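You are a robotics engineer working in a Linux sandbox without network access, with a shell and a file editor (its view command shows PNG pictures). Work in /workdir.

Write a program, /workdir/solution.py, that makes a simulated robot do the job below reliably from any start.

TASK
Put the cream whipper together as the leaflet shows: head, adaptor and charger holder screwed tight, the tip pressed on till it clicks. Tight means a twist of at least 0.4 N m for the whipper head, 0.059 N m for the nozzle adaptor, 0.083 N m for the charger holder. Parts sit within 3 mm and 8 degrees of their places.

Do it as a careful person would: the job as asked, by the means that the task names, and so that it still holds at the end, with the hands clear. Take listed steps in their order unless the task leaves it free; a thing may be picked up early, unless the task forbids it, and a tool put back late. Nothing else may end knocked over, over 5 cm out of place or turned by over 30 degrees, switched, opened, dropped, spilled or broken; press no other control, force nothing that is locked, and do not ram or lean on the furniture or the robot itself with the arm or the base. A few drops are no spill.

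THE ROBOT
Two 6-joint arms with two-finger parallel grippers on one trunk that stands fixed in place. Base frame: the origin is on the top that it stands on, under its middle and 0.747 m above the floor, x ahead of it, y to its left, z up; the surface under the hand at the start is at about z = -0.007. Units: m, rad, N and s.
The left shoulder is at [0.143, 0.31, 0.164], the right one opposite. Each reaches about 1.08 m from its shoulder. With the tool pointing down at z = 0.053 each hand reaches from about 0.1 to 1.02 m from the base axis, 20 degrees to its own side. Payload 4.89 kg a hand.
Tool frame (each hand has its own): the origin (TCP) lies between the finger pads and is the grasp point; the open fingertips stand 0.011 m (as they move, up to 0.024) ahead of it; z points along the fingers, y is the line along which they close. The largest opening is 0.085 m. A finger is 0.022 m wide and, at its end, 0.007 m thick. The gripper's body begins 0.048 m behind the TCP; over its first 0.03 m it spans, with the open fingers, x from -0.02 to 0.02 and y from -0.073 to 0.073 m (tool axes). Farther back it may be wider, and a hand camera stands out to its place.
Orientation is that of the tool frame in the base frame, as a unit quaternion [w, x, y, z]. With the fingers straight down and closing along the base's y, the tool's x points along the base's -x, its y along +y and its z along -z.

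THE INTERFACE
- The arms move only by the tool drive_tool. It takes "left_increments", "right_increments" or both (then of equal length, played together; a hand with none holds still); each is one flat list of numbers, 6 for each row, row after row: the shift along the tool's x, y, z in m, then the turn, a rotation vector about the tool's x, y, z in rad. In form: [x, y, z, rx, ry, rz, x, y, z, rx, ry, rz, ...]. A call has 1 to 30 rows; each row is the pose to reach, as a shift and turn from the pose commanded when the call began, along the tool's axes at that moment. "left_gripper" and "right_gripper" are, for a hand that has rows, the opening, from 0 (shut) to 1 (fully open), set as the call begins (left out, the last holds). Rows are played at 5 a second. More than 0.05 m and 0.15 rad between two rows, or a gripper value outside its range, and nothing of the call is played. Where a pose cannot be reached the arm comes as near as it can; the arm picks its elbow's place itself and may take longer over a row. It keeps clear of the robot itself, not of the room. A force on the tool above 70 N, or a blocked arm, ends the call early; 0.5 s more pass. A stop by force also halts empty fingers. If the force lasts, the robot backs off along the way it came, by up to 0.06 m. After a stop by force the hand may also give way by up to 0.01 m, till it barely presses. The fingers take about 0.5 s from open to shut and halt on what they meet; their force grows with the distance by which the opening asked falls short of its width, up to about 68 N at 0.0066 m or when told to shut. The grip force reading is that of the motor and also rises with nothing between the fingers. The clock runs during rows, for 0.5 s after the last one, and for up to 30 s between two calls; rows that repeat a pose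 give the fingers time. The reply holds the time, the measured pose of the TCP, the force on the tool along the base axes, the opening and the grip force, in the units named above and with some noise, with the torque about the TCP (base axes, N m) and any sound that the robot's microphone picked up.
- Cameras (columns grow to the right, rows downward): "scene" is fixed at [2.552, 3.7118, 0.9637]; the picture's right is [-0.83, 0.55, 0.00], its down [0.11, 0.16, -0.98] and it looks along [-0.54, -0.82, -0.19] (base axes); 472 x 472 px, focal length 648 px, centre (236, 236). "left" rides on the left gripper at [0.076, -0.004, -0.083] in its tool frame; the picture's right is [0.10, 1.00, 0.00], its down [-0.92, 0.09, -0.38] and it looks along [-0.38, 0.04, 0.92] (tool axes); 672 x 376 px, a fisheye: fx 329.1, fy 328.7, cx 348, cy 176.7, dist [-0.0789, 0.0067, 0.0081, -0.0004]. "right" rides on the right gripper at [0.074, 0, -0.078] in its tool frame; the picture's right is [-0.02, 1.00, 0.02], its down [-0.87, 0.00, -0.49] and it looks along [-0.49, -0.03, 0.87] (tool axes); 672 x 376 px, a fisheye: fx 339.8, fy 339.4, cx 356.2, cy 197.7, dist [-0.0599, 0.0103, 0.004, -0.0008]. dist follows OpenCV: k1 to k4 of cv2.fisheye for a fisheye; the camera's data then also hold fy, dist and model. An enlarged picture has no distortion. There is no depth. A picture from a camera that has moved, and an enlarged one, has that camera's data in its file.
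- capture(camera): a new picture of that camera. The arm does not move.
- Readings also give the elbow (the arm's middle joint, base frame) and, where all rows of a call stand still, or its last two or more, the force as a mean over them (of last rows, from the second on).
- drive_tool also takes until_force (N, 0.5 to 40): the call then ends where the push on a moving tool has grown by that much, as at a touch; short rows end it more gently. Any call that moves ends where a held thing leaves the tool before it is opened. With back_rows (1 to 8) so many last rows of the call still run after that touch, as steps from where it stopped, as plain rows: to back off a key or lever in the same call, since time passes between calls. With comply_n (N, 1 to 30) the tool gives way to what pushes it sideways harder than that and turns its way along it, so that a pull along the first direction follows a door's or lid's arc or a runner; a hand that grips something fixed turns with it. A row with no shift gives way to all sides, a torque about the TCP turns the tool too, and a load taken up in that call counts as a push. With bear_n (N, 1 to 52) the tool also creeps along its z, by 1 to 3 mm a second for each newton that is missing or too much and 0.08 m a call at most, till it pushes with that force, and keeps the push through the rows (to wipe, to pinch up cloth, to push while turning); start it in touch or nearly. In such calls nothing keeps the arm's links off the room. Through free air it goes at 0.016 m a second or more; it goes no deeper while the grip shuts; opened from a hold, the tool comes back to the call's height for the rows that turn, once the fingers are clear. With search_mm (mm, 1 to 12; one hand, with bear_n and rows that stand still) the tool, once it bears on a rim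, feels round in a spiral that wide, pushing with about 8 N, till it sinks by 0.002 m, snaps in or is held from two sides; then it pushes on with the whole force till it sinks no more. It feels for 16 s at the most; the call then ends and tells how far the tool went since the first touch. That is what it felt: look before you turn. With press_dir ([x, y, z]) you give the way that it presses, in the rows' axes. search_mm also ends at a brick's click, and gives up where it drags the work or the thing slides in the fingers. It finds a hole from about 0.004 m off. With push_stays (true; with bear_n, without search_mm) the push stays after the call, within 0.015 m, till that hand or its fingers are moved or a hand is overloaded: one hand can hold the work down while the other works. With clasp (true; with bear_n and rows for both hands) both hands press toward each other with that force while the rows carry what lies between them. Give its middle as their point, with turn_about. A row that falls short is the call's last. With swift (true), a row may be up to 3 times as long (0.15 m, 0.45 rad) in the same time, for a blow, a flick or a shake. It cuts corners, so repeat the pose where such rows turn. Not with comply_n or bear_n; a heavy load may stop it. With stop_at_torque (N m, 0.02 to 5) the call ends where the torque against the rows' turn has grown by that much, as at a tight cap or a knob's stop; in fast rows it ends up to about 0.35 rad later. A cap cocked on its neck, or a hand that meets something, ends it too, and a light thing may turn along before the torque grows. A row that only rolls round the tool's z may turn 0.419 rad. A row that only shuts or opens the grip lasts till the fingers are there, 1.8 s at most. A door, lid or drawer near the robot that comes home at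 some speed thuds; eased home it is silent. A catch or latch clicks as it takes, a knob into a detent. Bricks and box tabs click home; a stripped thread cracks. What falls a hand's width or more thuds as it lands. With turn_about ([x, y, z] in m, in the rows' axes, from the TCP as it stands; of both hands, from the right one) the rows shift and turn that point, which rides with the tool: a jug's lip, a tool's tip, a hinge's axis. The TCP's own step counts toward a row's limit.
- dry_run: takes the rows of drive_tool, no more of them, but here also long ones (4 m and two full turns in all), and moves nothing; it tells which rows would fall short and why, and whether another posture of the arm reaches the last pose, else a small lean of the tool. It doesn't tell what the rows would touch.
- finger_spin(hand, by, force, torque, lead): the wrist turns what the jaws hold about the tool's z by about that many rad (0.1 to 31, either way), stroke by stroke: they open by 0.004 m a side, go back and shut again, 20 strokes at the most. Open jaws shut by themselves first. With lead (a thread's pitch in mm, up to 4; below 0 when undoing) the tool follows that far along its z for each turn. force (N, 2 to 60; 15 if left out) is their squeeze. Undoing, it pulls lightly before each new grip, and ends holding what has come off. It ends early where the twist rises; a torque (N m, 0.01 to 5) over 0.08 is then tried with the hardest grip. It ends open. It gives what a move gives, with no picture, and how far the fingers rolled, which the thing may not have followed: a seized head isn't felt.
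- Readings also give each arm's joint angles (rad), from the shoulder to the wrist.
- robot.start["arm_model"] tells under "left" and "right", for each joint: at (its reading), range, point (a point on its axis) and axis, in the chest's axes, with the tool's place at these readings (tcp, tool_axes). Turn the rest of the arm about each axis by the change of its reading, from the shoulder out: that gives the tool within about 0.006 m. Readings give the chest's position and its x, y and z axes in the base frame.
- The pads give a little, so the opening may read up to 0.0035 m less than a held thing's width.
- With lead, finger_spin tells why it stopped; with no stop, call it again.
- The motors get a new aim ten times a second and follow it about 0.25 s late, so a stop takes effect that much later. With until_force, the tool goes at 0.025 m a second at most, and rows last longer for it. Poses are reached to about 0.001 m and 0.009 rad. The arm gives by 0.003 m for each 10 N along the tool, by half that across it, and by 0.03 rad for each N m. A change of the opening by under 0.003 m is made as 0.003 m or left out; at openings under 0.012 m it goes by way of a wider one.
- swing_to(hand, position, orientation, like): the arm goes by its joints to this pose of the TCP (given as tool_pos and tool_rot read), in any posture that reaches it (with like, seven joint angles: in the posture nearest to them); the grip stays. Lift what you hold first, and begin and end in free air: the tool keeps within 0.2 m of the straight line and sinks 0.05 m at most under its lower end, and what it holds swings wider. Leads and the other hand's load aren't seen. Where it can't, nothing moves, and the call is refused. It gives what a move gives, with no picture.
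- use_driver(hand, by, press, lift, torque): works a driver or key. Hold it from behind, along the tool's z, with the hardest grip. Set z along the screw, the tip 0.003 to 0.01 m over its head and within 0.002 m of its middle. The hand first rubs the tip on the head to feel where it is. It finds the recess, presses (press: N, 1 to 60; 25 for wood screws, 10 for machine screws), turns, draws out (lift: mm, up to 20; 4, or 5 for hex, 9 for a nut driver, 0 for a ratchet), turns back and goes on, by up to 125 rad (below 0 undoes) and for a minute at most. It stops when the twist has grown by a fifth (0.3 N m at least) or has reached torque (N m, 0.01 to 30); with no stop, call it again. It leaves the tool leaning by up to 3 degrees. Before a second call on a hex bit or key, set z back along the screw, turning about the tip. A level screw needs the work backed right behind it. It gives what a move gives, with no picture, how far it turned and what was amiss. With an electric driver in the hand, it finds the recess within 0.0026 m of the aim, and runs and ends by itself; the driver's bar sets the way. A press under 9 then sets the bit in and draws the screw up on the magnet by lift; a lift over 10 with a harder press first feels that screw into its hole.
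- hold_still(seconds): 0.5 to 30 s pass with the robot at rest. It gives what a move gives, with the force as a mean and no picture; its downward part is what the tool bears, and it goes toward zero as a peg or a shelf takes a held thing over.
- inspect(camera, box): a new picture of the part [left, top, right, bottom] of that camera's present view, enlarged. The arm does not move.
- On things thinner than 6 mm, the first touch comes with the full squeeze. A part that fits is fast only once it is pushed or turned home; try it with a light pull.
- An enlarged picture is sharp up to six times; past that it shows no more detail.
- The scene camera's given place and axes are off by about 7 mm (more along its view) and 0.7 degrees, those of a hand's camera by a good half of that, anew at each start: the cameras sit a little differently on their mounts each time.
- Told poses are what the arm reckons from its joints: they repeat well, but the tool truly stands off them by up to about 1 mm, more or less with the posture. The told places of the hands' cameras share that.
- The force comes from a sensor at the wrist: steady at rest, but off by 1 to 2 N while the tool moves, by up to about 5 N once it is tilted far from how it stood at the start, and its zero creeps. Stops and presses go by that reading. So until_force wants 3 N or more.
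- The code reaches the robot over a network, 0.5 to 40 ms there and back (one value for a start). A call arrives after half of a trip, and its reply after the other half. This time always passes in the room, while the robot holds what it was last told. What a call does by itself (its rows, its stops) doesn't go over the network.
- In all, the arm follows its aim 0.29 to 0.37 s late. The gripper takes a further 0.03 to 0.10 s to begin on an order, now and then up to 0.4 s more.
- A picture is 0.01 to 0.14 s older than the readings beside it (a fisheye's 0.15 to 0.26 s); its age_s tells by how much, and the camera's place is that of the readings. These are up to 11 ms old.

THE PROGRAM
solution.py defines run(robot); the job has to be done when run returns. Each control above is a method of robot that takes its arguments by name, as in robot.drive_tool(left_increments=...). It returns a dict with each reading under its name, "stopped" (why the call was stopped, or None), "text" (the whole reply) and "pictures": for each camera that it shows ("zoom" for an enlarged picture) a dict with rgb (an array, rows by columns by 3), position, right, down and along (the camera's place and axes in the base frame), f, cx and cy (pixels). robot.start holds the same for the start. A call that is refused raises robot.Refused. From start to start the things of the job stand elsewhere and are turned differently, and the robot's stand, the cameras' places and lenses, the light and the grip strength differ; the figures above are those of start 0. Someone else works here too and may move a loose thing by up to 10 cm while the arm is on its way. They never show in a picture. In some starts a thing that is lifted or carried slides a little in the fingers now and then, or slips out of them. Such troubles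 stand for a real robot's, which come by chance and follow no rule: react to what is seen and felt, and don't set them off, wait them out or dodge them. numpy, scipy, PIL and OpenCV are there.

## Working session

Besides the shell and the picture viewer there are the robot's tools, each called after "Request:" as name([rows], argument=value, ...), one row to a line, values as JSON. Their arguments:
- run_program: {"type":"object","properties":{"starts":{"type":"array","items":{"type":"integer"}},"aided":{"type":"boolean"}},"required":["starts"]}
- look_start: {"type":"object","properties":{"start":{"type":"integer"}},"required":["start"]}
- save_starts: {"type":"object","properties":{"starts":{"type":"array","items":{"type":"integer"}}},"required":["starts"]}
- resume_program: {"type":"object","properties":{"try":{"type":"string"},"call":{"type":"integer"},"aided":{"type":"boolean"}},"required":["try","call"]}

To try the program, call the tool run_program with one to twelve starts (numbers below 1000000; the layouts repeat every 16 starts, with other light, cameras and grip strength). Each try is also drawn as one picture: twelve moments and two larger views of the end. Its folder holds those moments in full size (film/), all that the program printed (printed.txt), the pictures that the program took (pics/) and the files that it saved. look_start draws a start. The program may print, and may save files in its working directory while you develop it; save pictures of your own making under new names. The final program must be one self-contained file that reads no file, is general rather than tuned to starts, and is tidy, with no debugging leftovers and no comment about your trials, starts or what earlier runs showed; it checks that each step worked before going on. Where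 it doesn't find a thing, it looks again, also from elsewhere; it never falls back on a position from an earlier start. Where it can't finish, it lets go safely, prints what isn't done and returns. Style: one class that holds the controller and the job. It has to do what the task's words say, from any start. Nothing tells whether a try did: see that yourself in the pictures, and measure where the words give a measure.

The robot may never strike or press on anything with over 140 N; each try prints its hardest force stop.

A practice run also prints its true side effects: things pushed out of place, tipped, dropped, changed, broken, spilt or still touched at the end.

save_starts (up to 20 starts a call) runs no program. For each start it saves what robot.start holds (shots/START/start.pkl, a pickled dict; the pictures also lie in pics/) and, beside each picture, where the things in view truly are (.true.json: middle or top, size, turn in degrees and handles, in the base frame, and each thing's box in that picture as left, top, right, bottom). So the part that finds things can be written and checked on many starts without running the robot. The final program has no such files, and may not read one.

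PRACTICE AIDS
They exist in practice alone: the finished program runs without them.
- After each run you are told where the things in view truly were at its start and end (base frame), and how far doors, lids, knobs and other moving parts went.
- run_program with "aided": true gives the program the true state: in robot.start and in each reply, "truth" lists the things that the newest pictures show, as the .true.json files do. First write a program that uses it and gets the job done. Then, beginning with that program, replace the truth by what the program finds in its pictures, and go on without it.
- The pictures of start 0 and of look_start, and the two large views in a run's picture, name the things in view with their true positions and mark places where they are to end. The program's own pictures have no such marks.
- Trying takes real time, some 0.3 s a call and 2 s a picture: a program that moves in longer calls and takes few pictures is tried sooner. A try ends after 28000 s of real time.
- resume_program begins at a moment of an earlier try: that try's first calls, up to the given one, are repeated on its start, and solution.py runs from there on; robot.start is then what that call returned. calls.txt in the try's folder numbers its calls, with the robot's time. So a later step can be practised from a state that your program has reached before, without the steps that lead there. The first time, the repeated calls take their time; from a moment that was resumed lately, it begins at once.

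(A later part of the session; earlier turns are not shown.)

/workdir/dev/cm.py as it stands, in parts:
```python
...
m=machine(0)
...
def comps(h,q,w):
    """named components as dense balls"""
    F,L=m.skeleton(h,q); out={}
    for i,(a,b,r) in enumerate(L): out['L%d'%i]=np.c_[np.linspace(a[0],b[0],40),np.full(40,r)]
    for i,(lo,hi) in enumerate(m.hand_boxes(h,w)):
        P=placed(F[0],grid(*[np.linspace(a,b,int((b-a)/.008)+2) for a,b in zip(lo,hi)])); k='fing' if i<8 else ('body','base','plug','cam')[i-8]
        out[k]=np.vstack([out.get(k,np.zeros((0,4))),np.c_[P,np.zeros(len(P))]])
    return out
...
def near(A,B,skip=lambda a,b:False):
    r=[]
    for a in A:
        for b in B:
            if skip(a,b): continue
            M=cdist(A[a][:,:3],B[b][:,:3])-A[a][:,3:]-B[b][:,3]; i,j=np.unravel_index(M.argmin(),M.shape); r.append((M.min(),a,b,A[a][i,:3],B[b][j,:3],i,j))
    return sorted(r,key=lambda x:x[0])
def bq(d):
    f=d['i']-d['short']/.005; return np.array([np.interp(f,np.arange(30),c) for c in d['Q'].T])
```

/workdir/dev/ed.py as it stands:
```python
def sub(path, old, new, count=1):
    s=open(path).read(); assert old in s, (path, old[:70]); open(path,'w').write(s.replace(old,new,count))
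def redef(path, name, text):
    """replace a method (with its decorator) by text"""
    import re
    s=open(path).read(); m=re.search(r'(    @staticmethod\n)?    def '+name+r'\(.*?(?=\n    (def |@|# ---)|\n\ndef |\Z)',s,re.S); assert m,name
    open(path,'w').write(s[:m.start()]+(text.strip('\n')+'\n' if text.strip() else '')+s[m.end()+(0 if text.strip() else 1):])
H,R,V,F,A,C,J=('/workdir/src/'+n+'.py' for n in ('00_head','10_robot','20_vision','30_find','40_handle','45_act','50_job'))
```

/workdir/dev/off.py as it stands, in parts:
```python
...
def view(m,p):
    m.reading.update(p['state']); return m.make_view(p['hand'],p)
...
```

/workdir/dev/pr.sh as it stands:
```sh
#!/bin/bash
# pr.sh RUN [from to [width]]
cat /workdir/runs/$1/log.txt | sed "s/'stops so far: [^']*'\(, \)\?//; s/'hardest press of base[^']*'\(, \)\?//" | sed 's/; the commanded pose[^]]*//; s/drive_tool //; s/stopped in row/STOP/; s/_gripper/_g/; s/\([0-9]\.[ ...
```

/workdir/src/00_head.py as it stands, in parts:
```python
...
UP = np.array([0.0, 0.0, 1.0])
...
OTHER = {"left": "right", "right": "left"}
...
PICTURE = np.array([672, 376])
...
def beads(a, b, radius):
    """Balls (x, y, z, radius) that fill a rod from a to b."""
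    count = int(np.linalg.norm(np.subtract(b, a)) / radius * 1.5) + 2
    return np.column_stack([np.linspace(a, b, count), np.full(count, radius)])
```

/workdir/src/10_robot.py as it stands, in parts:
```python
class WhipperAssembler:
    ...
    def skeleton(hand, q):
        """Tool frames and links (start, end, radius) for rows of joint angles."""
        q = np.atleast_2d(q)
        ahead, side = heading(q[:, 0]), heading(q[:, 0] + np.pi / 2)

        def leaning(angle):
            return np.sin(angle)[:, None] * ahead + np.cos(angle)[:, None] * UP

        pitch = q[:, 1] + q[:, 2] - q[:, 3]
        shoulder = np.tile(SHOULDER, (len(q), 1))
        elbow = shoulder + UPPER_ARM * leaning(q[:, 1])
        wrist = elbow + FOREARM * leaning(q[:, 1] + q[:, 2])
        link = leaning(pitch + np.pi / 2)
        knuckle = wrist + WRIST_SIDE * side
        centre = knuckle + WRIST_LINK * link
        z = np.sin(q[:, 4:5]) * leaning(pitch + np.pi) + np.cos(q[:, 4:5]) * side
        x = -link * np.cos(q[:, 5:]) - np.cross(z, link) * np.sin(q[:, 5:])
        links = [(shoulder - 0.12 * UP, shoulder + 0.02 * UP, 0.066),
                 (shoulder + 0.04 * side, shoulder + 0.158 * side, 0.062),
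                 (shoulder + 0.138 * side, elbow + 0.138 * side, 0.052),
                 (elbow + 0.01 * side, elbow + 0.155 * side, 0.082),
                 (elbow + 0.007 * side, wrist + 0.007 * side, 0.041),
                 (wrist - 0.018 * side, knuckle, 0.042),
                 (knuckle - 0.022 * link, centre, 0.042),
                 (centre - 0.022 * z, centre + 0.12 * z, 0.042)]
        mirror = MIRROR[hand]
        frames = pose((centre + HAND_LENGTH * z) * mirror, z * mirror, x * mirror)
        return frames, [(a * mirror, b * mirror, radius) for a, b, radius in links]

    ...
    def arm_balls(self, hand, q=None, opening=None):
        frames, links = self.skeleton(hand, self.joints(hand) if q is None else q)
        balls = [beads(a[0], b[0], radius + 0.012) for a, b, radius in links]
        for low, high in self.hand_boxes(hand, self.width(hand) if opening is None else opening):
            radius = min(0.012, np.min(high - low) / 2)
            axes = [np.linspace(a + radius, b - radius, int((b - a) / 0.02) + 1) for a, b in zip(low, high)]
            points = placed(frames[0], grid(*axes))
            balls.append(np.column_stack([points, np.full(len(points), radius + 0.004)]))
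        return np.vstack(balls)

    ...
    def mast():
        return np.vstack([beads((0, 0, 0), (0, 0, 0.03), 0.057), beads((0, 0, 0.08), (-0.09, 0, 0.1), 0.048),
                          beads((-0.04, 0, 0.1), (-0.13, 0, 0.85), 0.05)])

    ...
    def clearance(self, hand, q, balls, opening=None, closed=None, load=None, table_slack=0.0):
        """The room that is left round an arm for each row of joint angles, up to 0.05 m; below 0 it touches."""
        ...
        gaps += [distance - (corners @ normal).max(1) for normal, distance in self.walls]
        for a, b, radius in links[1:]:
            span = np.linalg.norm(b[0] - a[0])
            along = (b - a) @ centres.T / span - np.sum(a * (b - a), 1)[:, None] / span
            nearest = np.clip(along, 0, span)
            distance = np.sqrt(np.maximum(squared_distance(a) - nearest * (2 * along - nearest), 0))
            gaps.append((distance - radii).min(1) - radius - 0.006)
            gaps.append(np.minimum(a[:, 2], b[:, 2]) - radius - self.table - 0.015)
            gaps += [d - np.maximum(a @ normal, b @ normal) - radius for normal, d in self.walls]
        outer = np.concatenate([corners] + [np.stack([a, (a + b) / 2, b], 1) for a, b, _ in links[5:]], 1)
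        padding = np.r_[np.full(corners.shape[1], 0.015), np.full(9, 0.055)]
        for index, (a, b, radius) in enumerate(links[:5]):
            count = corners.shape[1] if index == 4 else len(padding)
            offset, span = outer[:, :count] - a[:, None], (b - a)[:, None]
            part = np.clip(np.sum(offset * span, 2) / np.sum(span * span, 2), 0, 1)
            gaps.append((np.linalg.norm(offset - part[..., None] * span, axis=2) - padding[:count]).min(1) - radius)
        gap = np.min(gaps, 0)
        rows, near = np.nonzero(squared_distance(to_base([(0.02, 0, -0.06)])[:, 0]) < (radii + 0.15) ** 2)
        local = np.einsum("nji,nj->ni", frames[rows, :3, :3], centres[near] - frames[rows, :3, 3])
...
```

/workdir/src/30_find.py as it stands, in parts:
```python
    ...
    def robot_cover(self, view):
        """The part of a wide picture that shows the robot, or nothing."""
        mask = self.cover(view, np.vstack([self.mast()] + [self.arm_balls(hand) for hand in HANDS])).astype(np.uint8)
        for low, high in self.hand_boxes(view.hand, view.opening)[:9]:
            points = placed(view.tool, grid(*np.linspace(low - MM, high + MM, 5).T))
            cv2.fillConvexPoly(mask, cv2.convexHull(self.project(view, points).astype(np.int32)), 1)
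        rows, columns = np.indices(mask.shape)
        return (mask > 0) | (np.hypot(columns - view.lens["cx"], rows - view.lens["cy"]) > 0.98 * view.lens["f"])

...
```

View /workdir/dbg/a.png

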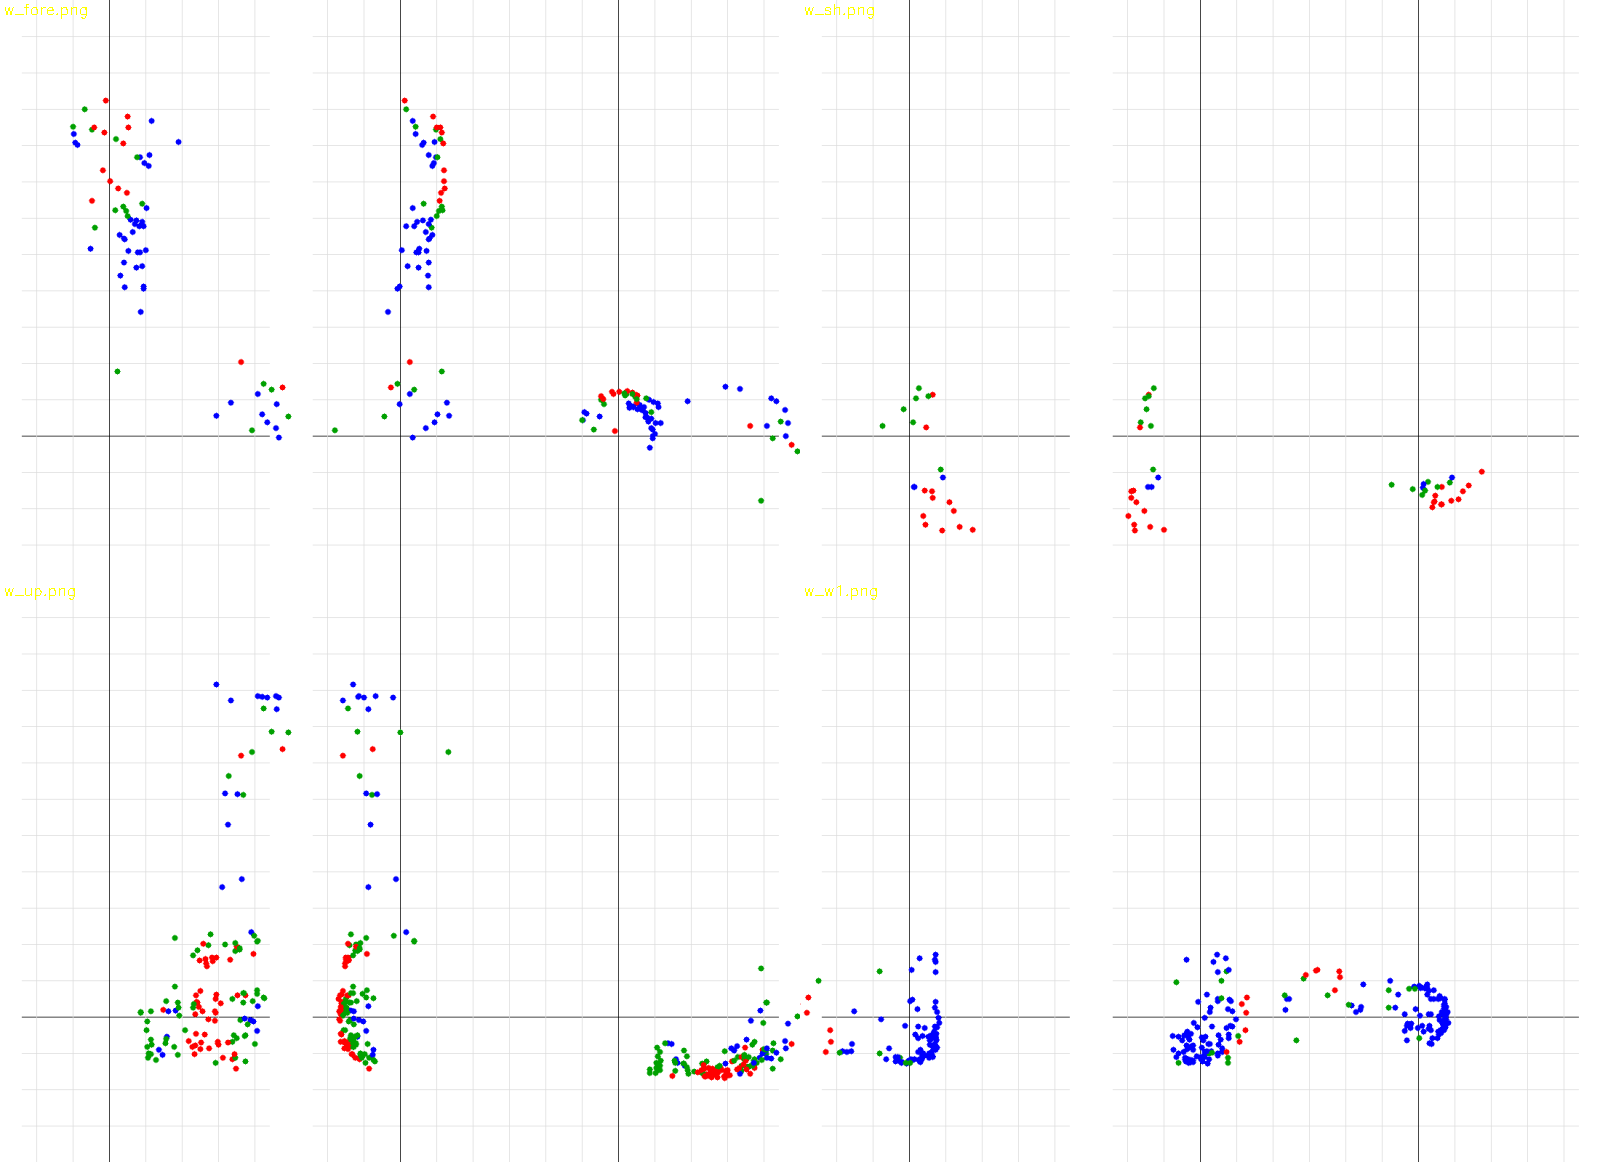

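```bash
cd /workdir/dev; cp -r ../src /tmp/src_067; cat > /tmp/e.py <<'E'
exec(open('ed.py').read())
sub(R,'''        links = [(shoulder - 0.12 * UP, shoulder + 0.02 * UP, 0.066),
                 (shoulder + 0.04 * side, shoulder + 0.158 * side, 0.062),
                 (shoulder + 0.138 * side, elbow + 0.138 * side, 0.052),
                 (elbow + 0.01 * side, elbow + 0.155 * side, 0.082),
                 (elbow + 0.007 * side, wrist + 0.007 * side, 0.041),
                 (wrist - 0.018 * side, knuckle, 0.042),
''','''        links = [(shoulder - 0.13 * UP, shoulder, 0.1),
                 (shoulder + 0.04 * side, shoulder + 0.15 * side, 0.088),
                 (shoulder + 0.15 * side, elbow + 0.15 * side, 0.076),
                 (elbow + 0.02 * side, elbow + 0.16 * side, 0.095),
                 (elbow + 0.007 * side, wrist + 0.007 * side, 0.058),
                 (wrist - 0.005 * side, wrist + 0.08 * side, 0.064),
''')
sub(R,"radius + 0.012) for a, b, radius in links]","radius + 0.008) for a, b, radius in links]")
sub(R,"b @ normal) - radius for normal, d in self.walls]","b @ normal) - min(radius, 0.062) for normal, d in self.walls]")
sub(R,"np.full(corners.shape[1], 0.015), np.full(9, 0.055)]","np.full(corners.shape[1], 0.004), np.full(9, 0.045)]")
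sub(R,"beads((-0.04, 0, 0.1), (-0.13, 0, 0.85), 0.05)","beads((-0.04, 0, 0.1), (-0.13, 0, 0.85), 0.042)")
sub(F,'> 0.98 * view.lens["f"])','> 0.49 * PICTURE[0])')
E
python3 - < /tmp/e.py; cat > /tmp/a.py <<'E'
exec(open('cm.py').read())
R=collections.defaultdict(list); m.table=-1
for d in D:
    m.mount=d['mount']; h=d['hand']; q=bq(d) if d['why'] else d['Q'][-2]
    c=m.clearance(h,q,np.vstack([m.mast(),m.arm_balls(OTHER[h],d['other'],d['wo'])]),d['w'])[0]
    R[(d['kind'],str(d['why']))].append(c)
    if d['why'] and c>.008:
        A=comps(h,q,d['w']); B=comps(OTHER[h],d['other'],d['wo']) if 'other' in d['why'] else {'mast':m.mast(),'own0':A['L0'],'own1':A['L1'],'own2':A['L2']}
        r=near(A,B,lambda a,b:b[:3]=='own' and a in('L0','L1','L2','L3','L4'))[0]; print('%.0f'%(c*1e3),'%.0f'%(r[0]*1e3),r[1:3],r[5:],end=' | ')
print()
for k in sorted(R): print(k,len(R[k]),np.percentile(R[k],[0,25,50,75,95,100]).round(3)*1e3)
E
python3 - < /tmp/a.py | sed 's/np.int64//g'; cd ..; for n in 99 104 98 101; do dev/pr.sh 067_start$n | grep "table\|examine gasket\|measure bottle\|HOME gasket\|HOME head" | cut -c1-140; done
```

```text
10 10 ('fing', 'mast') ((392), (8)) | 
(0, 'None') 370 [-32. -16. -13. -10.  -6.  -3.]
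(0, 'the other arm') 137 [-38. -21. -13.  -9.  -4.  -1.]
(1, 'None') 245 [-60. -19. -14.  -9.  -5.   0.]
(1, 'the other arm') 254 [-53. -22. -13.  -9.  -4.   3.]
(1, "the robot's body") 7 [-29. -14. -10.  -7.   4.   8.]
(2, 'None') 46 [-41. -29. -25. -23. -15.  -4.]
(2, 'the other arm') 4 [-34. -19. -13. -12. -10. -10.]
(2, "the robot's body") 203 [-38. -21. -14.  -9.  -4.  -0.]
(3, 'None') 157 [-49. -16. -11.  -7.  -1.   3.]
(3, 'the other arm') 32 [-52. -14. -10.  -8.  -4.  -4.]
(3, "the robot's body") 63 [-42. -21. -14.  -6.  -1.  10.]
#46 table (-0.9) ([-0.001,0.122],'scale 1.008')
#53 examine gasket (224.1 59.6 -0.9) True [0.47,0.19,0.18,0.21,0.78] ERR (-0.2 0.0 2.1) tilt 0/0 scale 0.996
#146 measure bottle [0.54] (0.7 5.5 -0.1) ERR (0.0 0.3 1.0) tilt 0/0
#186 examine gasket (220.2 51.4 -0.9) True [0.31,0.21,0.21,0.19,0.75] ERR (-0.6 0.2 2.0) tilt 0/0 scale 0.996
#194 measure bottle [0.52] (-0.0 0.2 0.3) ERR (-0.0 0.5 1.4) tilt 0/0
#225 HOME gasket (-2.1) ERR (0.1 1.3 -0.7) tilt 0/0
#232 measure bottle [0.6] (-0.1 -1.5 2.0) ERR (-0.2 0.0 3.3) tilt 0/0
#330 HOME head (-2.5) ERR (-0.5 0.1 1.0) yaw 0 tilt 0
#371 HOME head (-2.8) ERR (-0.6 0.1 0.7) yaw 0 tilt 0
#405 HOME head (-2.7) ERR (-0.0 -0.2 0.8) yaw 0 tilt 0
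#443 HOME head (-2.6) ERR (-0.0 -0.4 0.9) yaw 1 tilt 0
#484 HOME head (-2.7) ERR (-0.3 -0.5 0.8) yaw -0 tilt 0
#518 HOME head (-2.5) ERR (0.1 0.3 1.1) yaw 1 tilt 0
#46 table (-4.0) ([-0.004,0.126],'scale 1.066')
#53 examine gasket (268.3 162.8 -4.0) True [0.42,0.23,0.23,0.23,0.63] ERR (-0.4 -0.3 1.9) tilt 0/0 scale 1.059
#147 measure bottle [0.53] (4.5 2.5 -0.2) ERR (-0.3 0.1 1.5) tilt 0/0
#187 examine gasket (383.4 30.3 -4.0) True [0.22,0.14,0.16,0.14,0.61] ERR (-0.0 0.4 1.6) tilt 0/0 scale 1.059
#194 measure bottle [0.56] (-0.5 -0.2 0.2) ERR (-0.8 -0.1 1.7) tilt 0/0
#228 HOME gasket (-1.4) ERR (-0.6 0.9 -0.0) tilt 0/0
#235 measure bottle [0.61] (0.2 -0.9 1.2) ERR (0.4 -1.0 2.9) tilt 0/0
#285 measure bottle [0.6] (-0.1 0.2 0.5) ERR (0.3 -0.8 3.3) tilt 0/0
#378 HOME head (-2.8) ERR (0.4 0.2 0.9) yaw 1 tilt 0
#409 HOME head (-2.8) ERR (0.8 0.1 0.9) yaw 1 tilt 1
#443 HOME head (-2.1) ERR (-0.1 -0.4 1.6) yaw 0 tilt 1
#46 table (-5.9) ([-0.006,0.116],'scale 1.000')
#53 examine gasket (218.2 84.4 -5.9) True [0.68,0.13,0.12,0.13,0.74] ERR (0.3 -0.3 0.0) tilt 0/0 scale 1.000
#146 measure bottle [0.54] (-1.0 1.0 0.9) ERR (-0.1 -0.2 1.0) tilt 0/0
#176 HOME gasket (-0.2) ERR (-0.1 0.8 1.0) tilt 0/0
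#181 measure bottle [] (0.0 0.0 0.0) ERR (-0.1 -0.2 1.0) tilt 0/0
#190 measure bottle [0.55] (0.1 -0.7 -0.1) ERR (-0.1 -0.8 0.9) tilt 0/0
#228 measure bottle [0.57] (0.2 0.1 -0.1) ERR (0.1 -0.8 0.8) tilt 0/0
#335 HOME head (-0.2) ERR (0.4 0.5 0.9) yaw -0 tilt 0
#46 table (-4.4) ([-0.004,0.123],'scale 1.041')
#53 examine gasket (231.8 -350.7 -4.4) True [0.46,0.19,0.19,0.2,0.49] ERR (0.6 0.9 0.5) tilt 0/0 scale 1.043
#155 examine gasket (484.7 -244.9 -4.4) True [0.42,0.21,0.17,0.15,0.63] ERR (-0.8 0.6 0.5) tilt 0/0 scale 1.043
#173 measure bottle [0.49] (0.6 1.1 0.1) ERR (0.8 0.5 -0.8) tilt 0/0
#205 HOME gasket (1.0) ERR (-0.2 -0.7 -0.1) tilt 0/0
#212 measure bottle [0.47] (0.3 0.4 -0.7) ERR (1.1 0.9 -1.5) tilt 0/0
#303 HOME head (0.3) ERR (0.3 0.7 -0.6) yaw 1 tilt 0
```

```bash
cd /workdir; for n in 98 99 100 101 102 104 108 110; do dev/pr.sh 067_start$n | grep -B1 "bear_n" | grep -v "^--" | sed 's/M \[.*//; s/the \(left\|right\) tool went since the first touch//; s/   \. //; s/the force on the tool passed its//; s/(the readings.*stop)//' | tr -d "'" | paste -sd' ' | sed 's/{until_force: 4} \[STOP [0-9]*: force\]/T/g; s/bear_n: //g' | cut -c1-900; done; dev/pr.sh 067_start108 131 152;  dev/pr.sh 067_start108 560 600; dev/pr.sh 067_start110 140 221
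```

```text
#172 L T (309.9 -209.1 147.7) F [-1.1,0.5,1.2]  #173 L {50} [] (310.6 -209.2 142.4) F [-4.0,12.0,50.0]  #362 foot piston (0.2 -0.2 8.9) #363 L {20,search_mm: 3} [: [0.0019,0.0007,0.0001]] (320.6 -195.5 173.1) F [-5.5,0.0,6.2]  #369 L T (318.8 -196.7 178.9) F [-1.5,0.2,0.3]  #370 L {50} [] (318.6 -196.8 178.4) F [-4.9,7.4,48.1]  #458 L T (302.3 -223.0 215.1) F [-0.6,-0.1,1.2]  #459 L {10} [] (302.5 -223.5 215.1) F [-1.9,0.4,10.4] 
#221 L T (414.7 -348.4 153.6) F [-0.2,0.3,0.6]  #222 L {50} [] (415.3 -349.1 146.7) F [-3.0,7.0,46.2]  #552 L T (400.1 -346.7 184.3) F [-0.3,0.4,1.0]  #553 L {50} [] (400.3 -346.7 183.8) F [-4.7,8.1,49.9] 
#247 L T (486.7 49.4 152.5) F [-0.1,0.3,1.7]  #248 L {50} [STOP 6:  limit at 70 N ] (488.2 48.5 147.5) F [-0.4,-0.3,3.9]  #389 L T (494.5 33.4 183.1) F [0.0,0.3,1.2]  #390 L {50} [] (495.5 32.4 182.7) F [-6.9,3.5,51.3]  #442 foot adaptor (0.2 0.3 17.5) #443 L {10,search_mm: 3} [: [0.0013,-0.0009,-0.0195],STOP 8: it sank and bears again,or is held from two sides] (479.5 42.4 166.9) F [0.7,0 #501 L T (477.9 59.7 219.8) F [0.5,-0.1,1.2]  #502 L {10} [] (478.3 59.5 219.8) F [-0.2,0.1,10.9]  #644 L T (493.1 33.1 231.1) F [-0.2,-0.2,0.4]  #645 L {50} [heard: snap,] (493.6 32.3 226.4) F [-5.9,1.6,51.1] 
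#194 foot gasket (0.3 0.3 5.9) #195 R {20,search_mm: 3} [: [-0.0011,-0.0001,-0.0028]] (276.3 0.6 141.2) F [-1.5,1.5,6.3]  #201 R T (276.6 0.1 154.8) F [-0.1,-0.4,1.1]  #202 R {50} [] (277.0 1.4 148.4) F [-5.9,-6.1,50.9]  #335 R T (263.3 -8.8 187.0) F [-0.2,0.4,0.5]  #336 R {50} [] (263.5 -8.1 186.4) F [-11.2,-8.7,48.5]  #424 R T (289.7 8.7 224.5) F [-0.1,-0.1,1.5]  #425 R {10} [] (290.3 9.5 224.8) F [-1.0,0.0,10.1]  #575 foot tip (-0.3 0.1 3.2) #576 R {20,search_mm: 3} [: [0.0019,-0.0007,-0.0019]] (246.0 -18.2 209.5) F [-3.6,-0.9,7.3]  #582 R T (262.2 -7.3 235.9) F [-0.7,1.0,1.0]  #583 R {50} [heard: snap] (262.3 -6.5 231.5) F [-7.5,-4.9,50.4] 
#175 R T (206.1 33.4 156.3) F [-0.1,-0.2,0.3]  #176 R {50} [] (205.7 34.6 151.1) F [-6.3,-6.9,49.9]  #299 R T (221.2 29.7 190.0) F [0.5,-0.7,0.7]  #300 R {50} [] (222.3 30.5 189.5) F [-4.8,-7.5,49.2]  #384 R T (189.7 39.7 228.5) F [0.4,0.0,0.7]  #385 R {10} [] (189.2 39.9 228.4) F [0.5,-0.1,9.4]  #528 R T (219.5 31.8 241.6) F [-0.1,-0.6,0.2]  #529 R {50} [heard: snap] (220.2 32.4 235.5) F [-3.1,-5.1,49.4] 
#224 L T (380.4 -139.4 157.8) F [-0.7,1.0,0.4]  #225 L {50} [] (380.8 -139.0 151.5) F [-8.0,10.5,49.0]  #472 L T (363.3 -139.5 191.7) F [0.3,0.2,0.3]  #473 L {50} [] (362.4 -140.5 190.9) F [-10.5,5.5,49.9]  #636 L T (395.8 -141.8 229.9) F [-0.1,0.5,1.1]  #637 L {10} [] (396.3 -142.1 229.9) F [-0.4,0.2,8.1]  #770 L T (363.5 -138.8 244.8) F [-0.3,0.8,0.9]  #771 L {50} [heard: snap] (362.6 -140.1 237.0) F [-6.4,5.0,49.4] 
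#367 R T (132.9 -104.1 148.1) F [-0.7,0.4,-0.7]  #368 R {50} [STOP 4:  limit at 70 N ] (133.3 -103.6 143.1) F [-0.2,0.3,0.2]  #494 R T (124.1 -89.0 180.2) F [-0.1,-0.2,1.6]  #495 R {50} [] (124.0 -88.0 179.6) F [-5.3,-6.5,51.0]  #653 R T (139.5 -116.7 217.3) F [-0.2,0.3,1.8]  #654 R {10} [] (139.9 -116.2 217.3) F [-0.4,-0.2,10.3]  #1063 foot tip (0.3 -0.3 3.5) #1064 R {20,search_mm: 3} [: [-0.0002,-0.0016,-0.0028],] (118.7 -72.4 206.0) F [3.5,2.7,8.3] 
#170 foot gasket (0.3 -0.2 2.1) #171 R {20,search_mm: 3} [: [0.0005,-0.0066,-0.0009],STOP 8: the held thing left the tool] (276.1 62.0 154.2) F [3.0,-16.8,9.5]  #217 R T (275.3 71.4 157.9) F [0.3,-0.4,0.9]  #218 R {50} [] (275.5 71.9 153.8) F [-3.8,-5.4,48.8]  #378 R T (289.0 78.6 194.8) F [-0.8,-0.6,0.6]  #379 R {50} [] (290.2 79.6 194.3) F [-5.1,-8.9,49.2] 
#131 examine bottle (134.6 -105.4 -8.4) True [0.46,0.09,0.1,0.08,0.52] ERR (0.1 -0.6 0.1) tilt 0/0 
#131 RELOCATE gasket
#131 TAKE right gasket lean 60 to axis 60
#138 sight right gasket [0.76] (0.1 0.6 0.0) ERR (0.3 0.3 0.5) tilt 0/0
#145 grip gasket [0.65,0.66] (1.0 0.0 0.9) 2.7deg ERR (-0.4 0.3 0.1) tilt 1/0
#150 grip gasket [0.69,0.68] (0.1 0.0 -0.1) 0.5deg ERR (-0.3 -0.0 0.3) tilt 0/1
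#151    . R {} ['the right forearm leant on something,up to 42 N',] (615.3 -305.6 24.4) F [1.8,3.7,-0.4] M [-0.31,0.13,-0.48] w 0.0212
#151 !! SETBACK ('the right hand did not get there') align<put_down<relocate<bring<add<persist
#560 sight right charger [0.33] (0.1 1.0 0.0) ERR (0.3 1.0 1.0) tilt 90/90
#567 grip charger [0.12,0.43] (5.6 -0.0 10.2) 15.7deg ERR (-0.2 -1.3 4.3) tilt 74/62
#571 grip charger [0.43,0.43] (1.2 -0.1 -0.2) 2.5deg ERR (6.0 -5.8 0.2) tilt 3/24
#578    . R {'until_force': 4} ['STOP 9: force'] (152.3 -127.1 184.6) F [0.9,-2.1,1.4] M [0.19,0.02,-0.09] w 0.0168
#578 foot charger (0.9 -0.2 -0.0)
#578 foot charger (0.9 -0.2 -0.0)
#579    . R {} ['heard: thud',] (151.4 -126.6 184.3) F [0.3,-2.1,0.2] M [0.19,0.01,-0.11] w 0.0297
#585    . R {'until_force': 4} [] (139.9 -116.8 211.8) F [0.0,0.5,0.3] M [-0.1,0.01,0.02] w 0.0
#587 !! SETBACK ('the charger is not on its seat') feel_top<fasten<add<persist
#595 examine charger (139.5 -116.8 130.6) False [0.05,0.04,0.06,0.05,0.07]  
#148 measure bottle [0.57] (-1.9 1.2 1.2) ERR (0.3 0.2 0.7) tilt 0/0
#148 TAKE right gasket lean -0 to axis 0
#154 sight right gasket [0.77] (-1.0 -0.2 0.0) ERR (-1.3 -0.7 1.2) tilt 0/0
#161 grip gasket [0.61,0.61] (0.4 -0.1 -0.8) 1.1deg ERR (-1.8 0.4 1.7) tilt 1/1
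#164 grip gasket [0.62,0.63] (0.3 -0.0 -0.4) 0.4deg ERR (-1.5 0.1 2.8) tilt 1/1
#170    . R {'until_force': 4} ['STOP 5: force'] (275.6 68.8 155.3) F [0.2,-1.2,1.1] M [0.04,0.02,-0.04] w 0.022
#170 foot gasket (0.3 -0.2 2.1)
#171    . R {'bear_n': 20,'search_mm': 3} ['the right tool went since the first touch: [0.0005,-0.0066,-0.0009]','STOP 8: the held thing left the tool'] (276.1 62.0 154.2) F [3.0,-16.8,9.5] M [-0.28,-
#171 !! SETBACK ('the gasket did not go on') set_on<bring<add<persist
#175    . R {} ['heard: thud'] (275.5 68.5 286.6) F [-0.4,-0.5,0.6] M [0.06,-0.04,-0.01] w 0.0848
#181 examine gasket (275.3 69.2 121.2) True [0.27,0.37,0.25,0.21,0.45] ERR (-0.7 -1.2 3.3) tilt 22/18 scale 1.111
#191 measure bottle [0.33] (-0.6 2.0 -0.3) ERR (0.7 0.2 0.4) tilt 0/0
#191 TAKE right gasket lean 22 to axis 0
#196 sight right gasket [0.35] (0.8 -0.0 0.0) ERR (0.2 -1.3 3.3) tilt 22/18
#201    . R {'right_g': 0.0} ['STOP 1: the force on the tool passed its limit at 75 N (the readings are from after the stop)'] (274.8 73.7 154.7) F [-0.9,0.5,0.9] M [-0.03,-0.1,0.04] w 0.0
#202 !! SETBACK ('the gasket is not between the fingers') grasp<take<bring<add<persist
#212 examine gasket (274.7 71.2 121.0) True [0.31,0.22,0.21,0.18,0.48] ERR (0.0 -0.1 -0.4) tilt 5/6 scale 1.111
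#217    . R {'until_force': 4} ['STOP 6: force'] (275.3 71.4 157.9) F [0.3,-0.4,0.9] M [0.04,0.06,-0.01] w 0.0332
#218    . R {'bear_n': 50} [] (275.5 71.9 153.8) F [-3.8,-5.4,48.8] M [-0.09,0.22,0.19] w 0.0344
#219    . R {} ['STOP 2: the held thing left the tool'] (274.2 70.6 173.0) F [0.0,-0.3,-0.1] M [0.04,-0.01,-0.01] w 0.0332
#221 HOME gasket (-0.0) ERR (0.7 -0.8 0.2) tilt 0/0
#221 ===== add gasket True sim 408s real 630s
#221 RELOCATE head
#221 TAKE right head lean -30 to axis 30
```

```bash
cd /workdir; ls; wc -l src/*
```

```text
__pycache__
dbg
dev
pics
runs
shots
solution.py
src
start0
  142 src/00_head.py
  387 src/10_robot.py
  272 src/20_vision.py
  330 src/30_find.py
  208 src/40_handle.py
  312 src/45_act.py
  138 src/50_job.py
 1789 total
```

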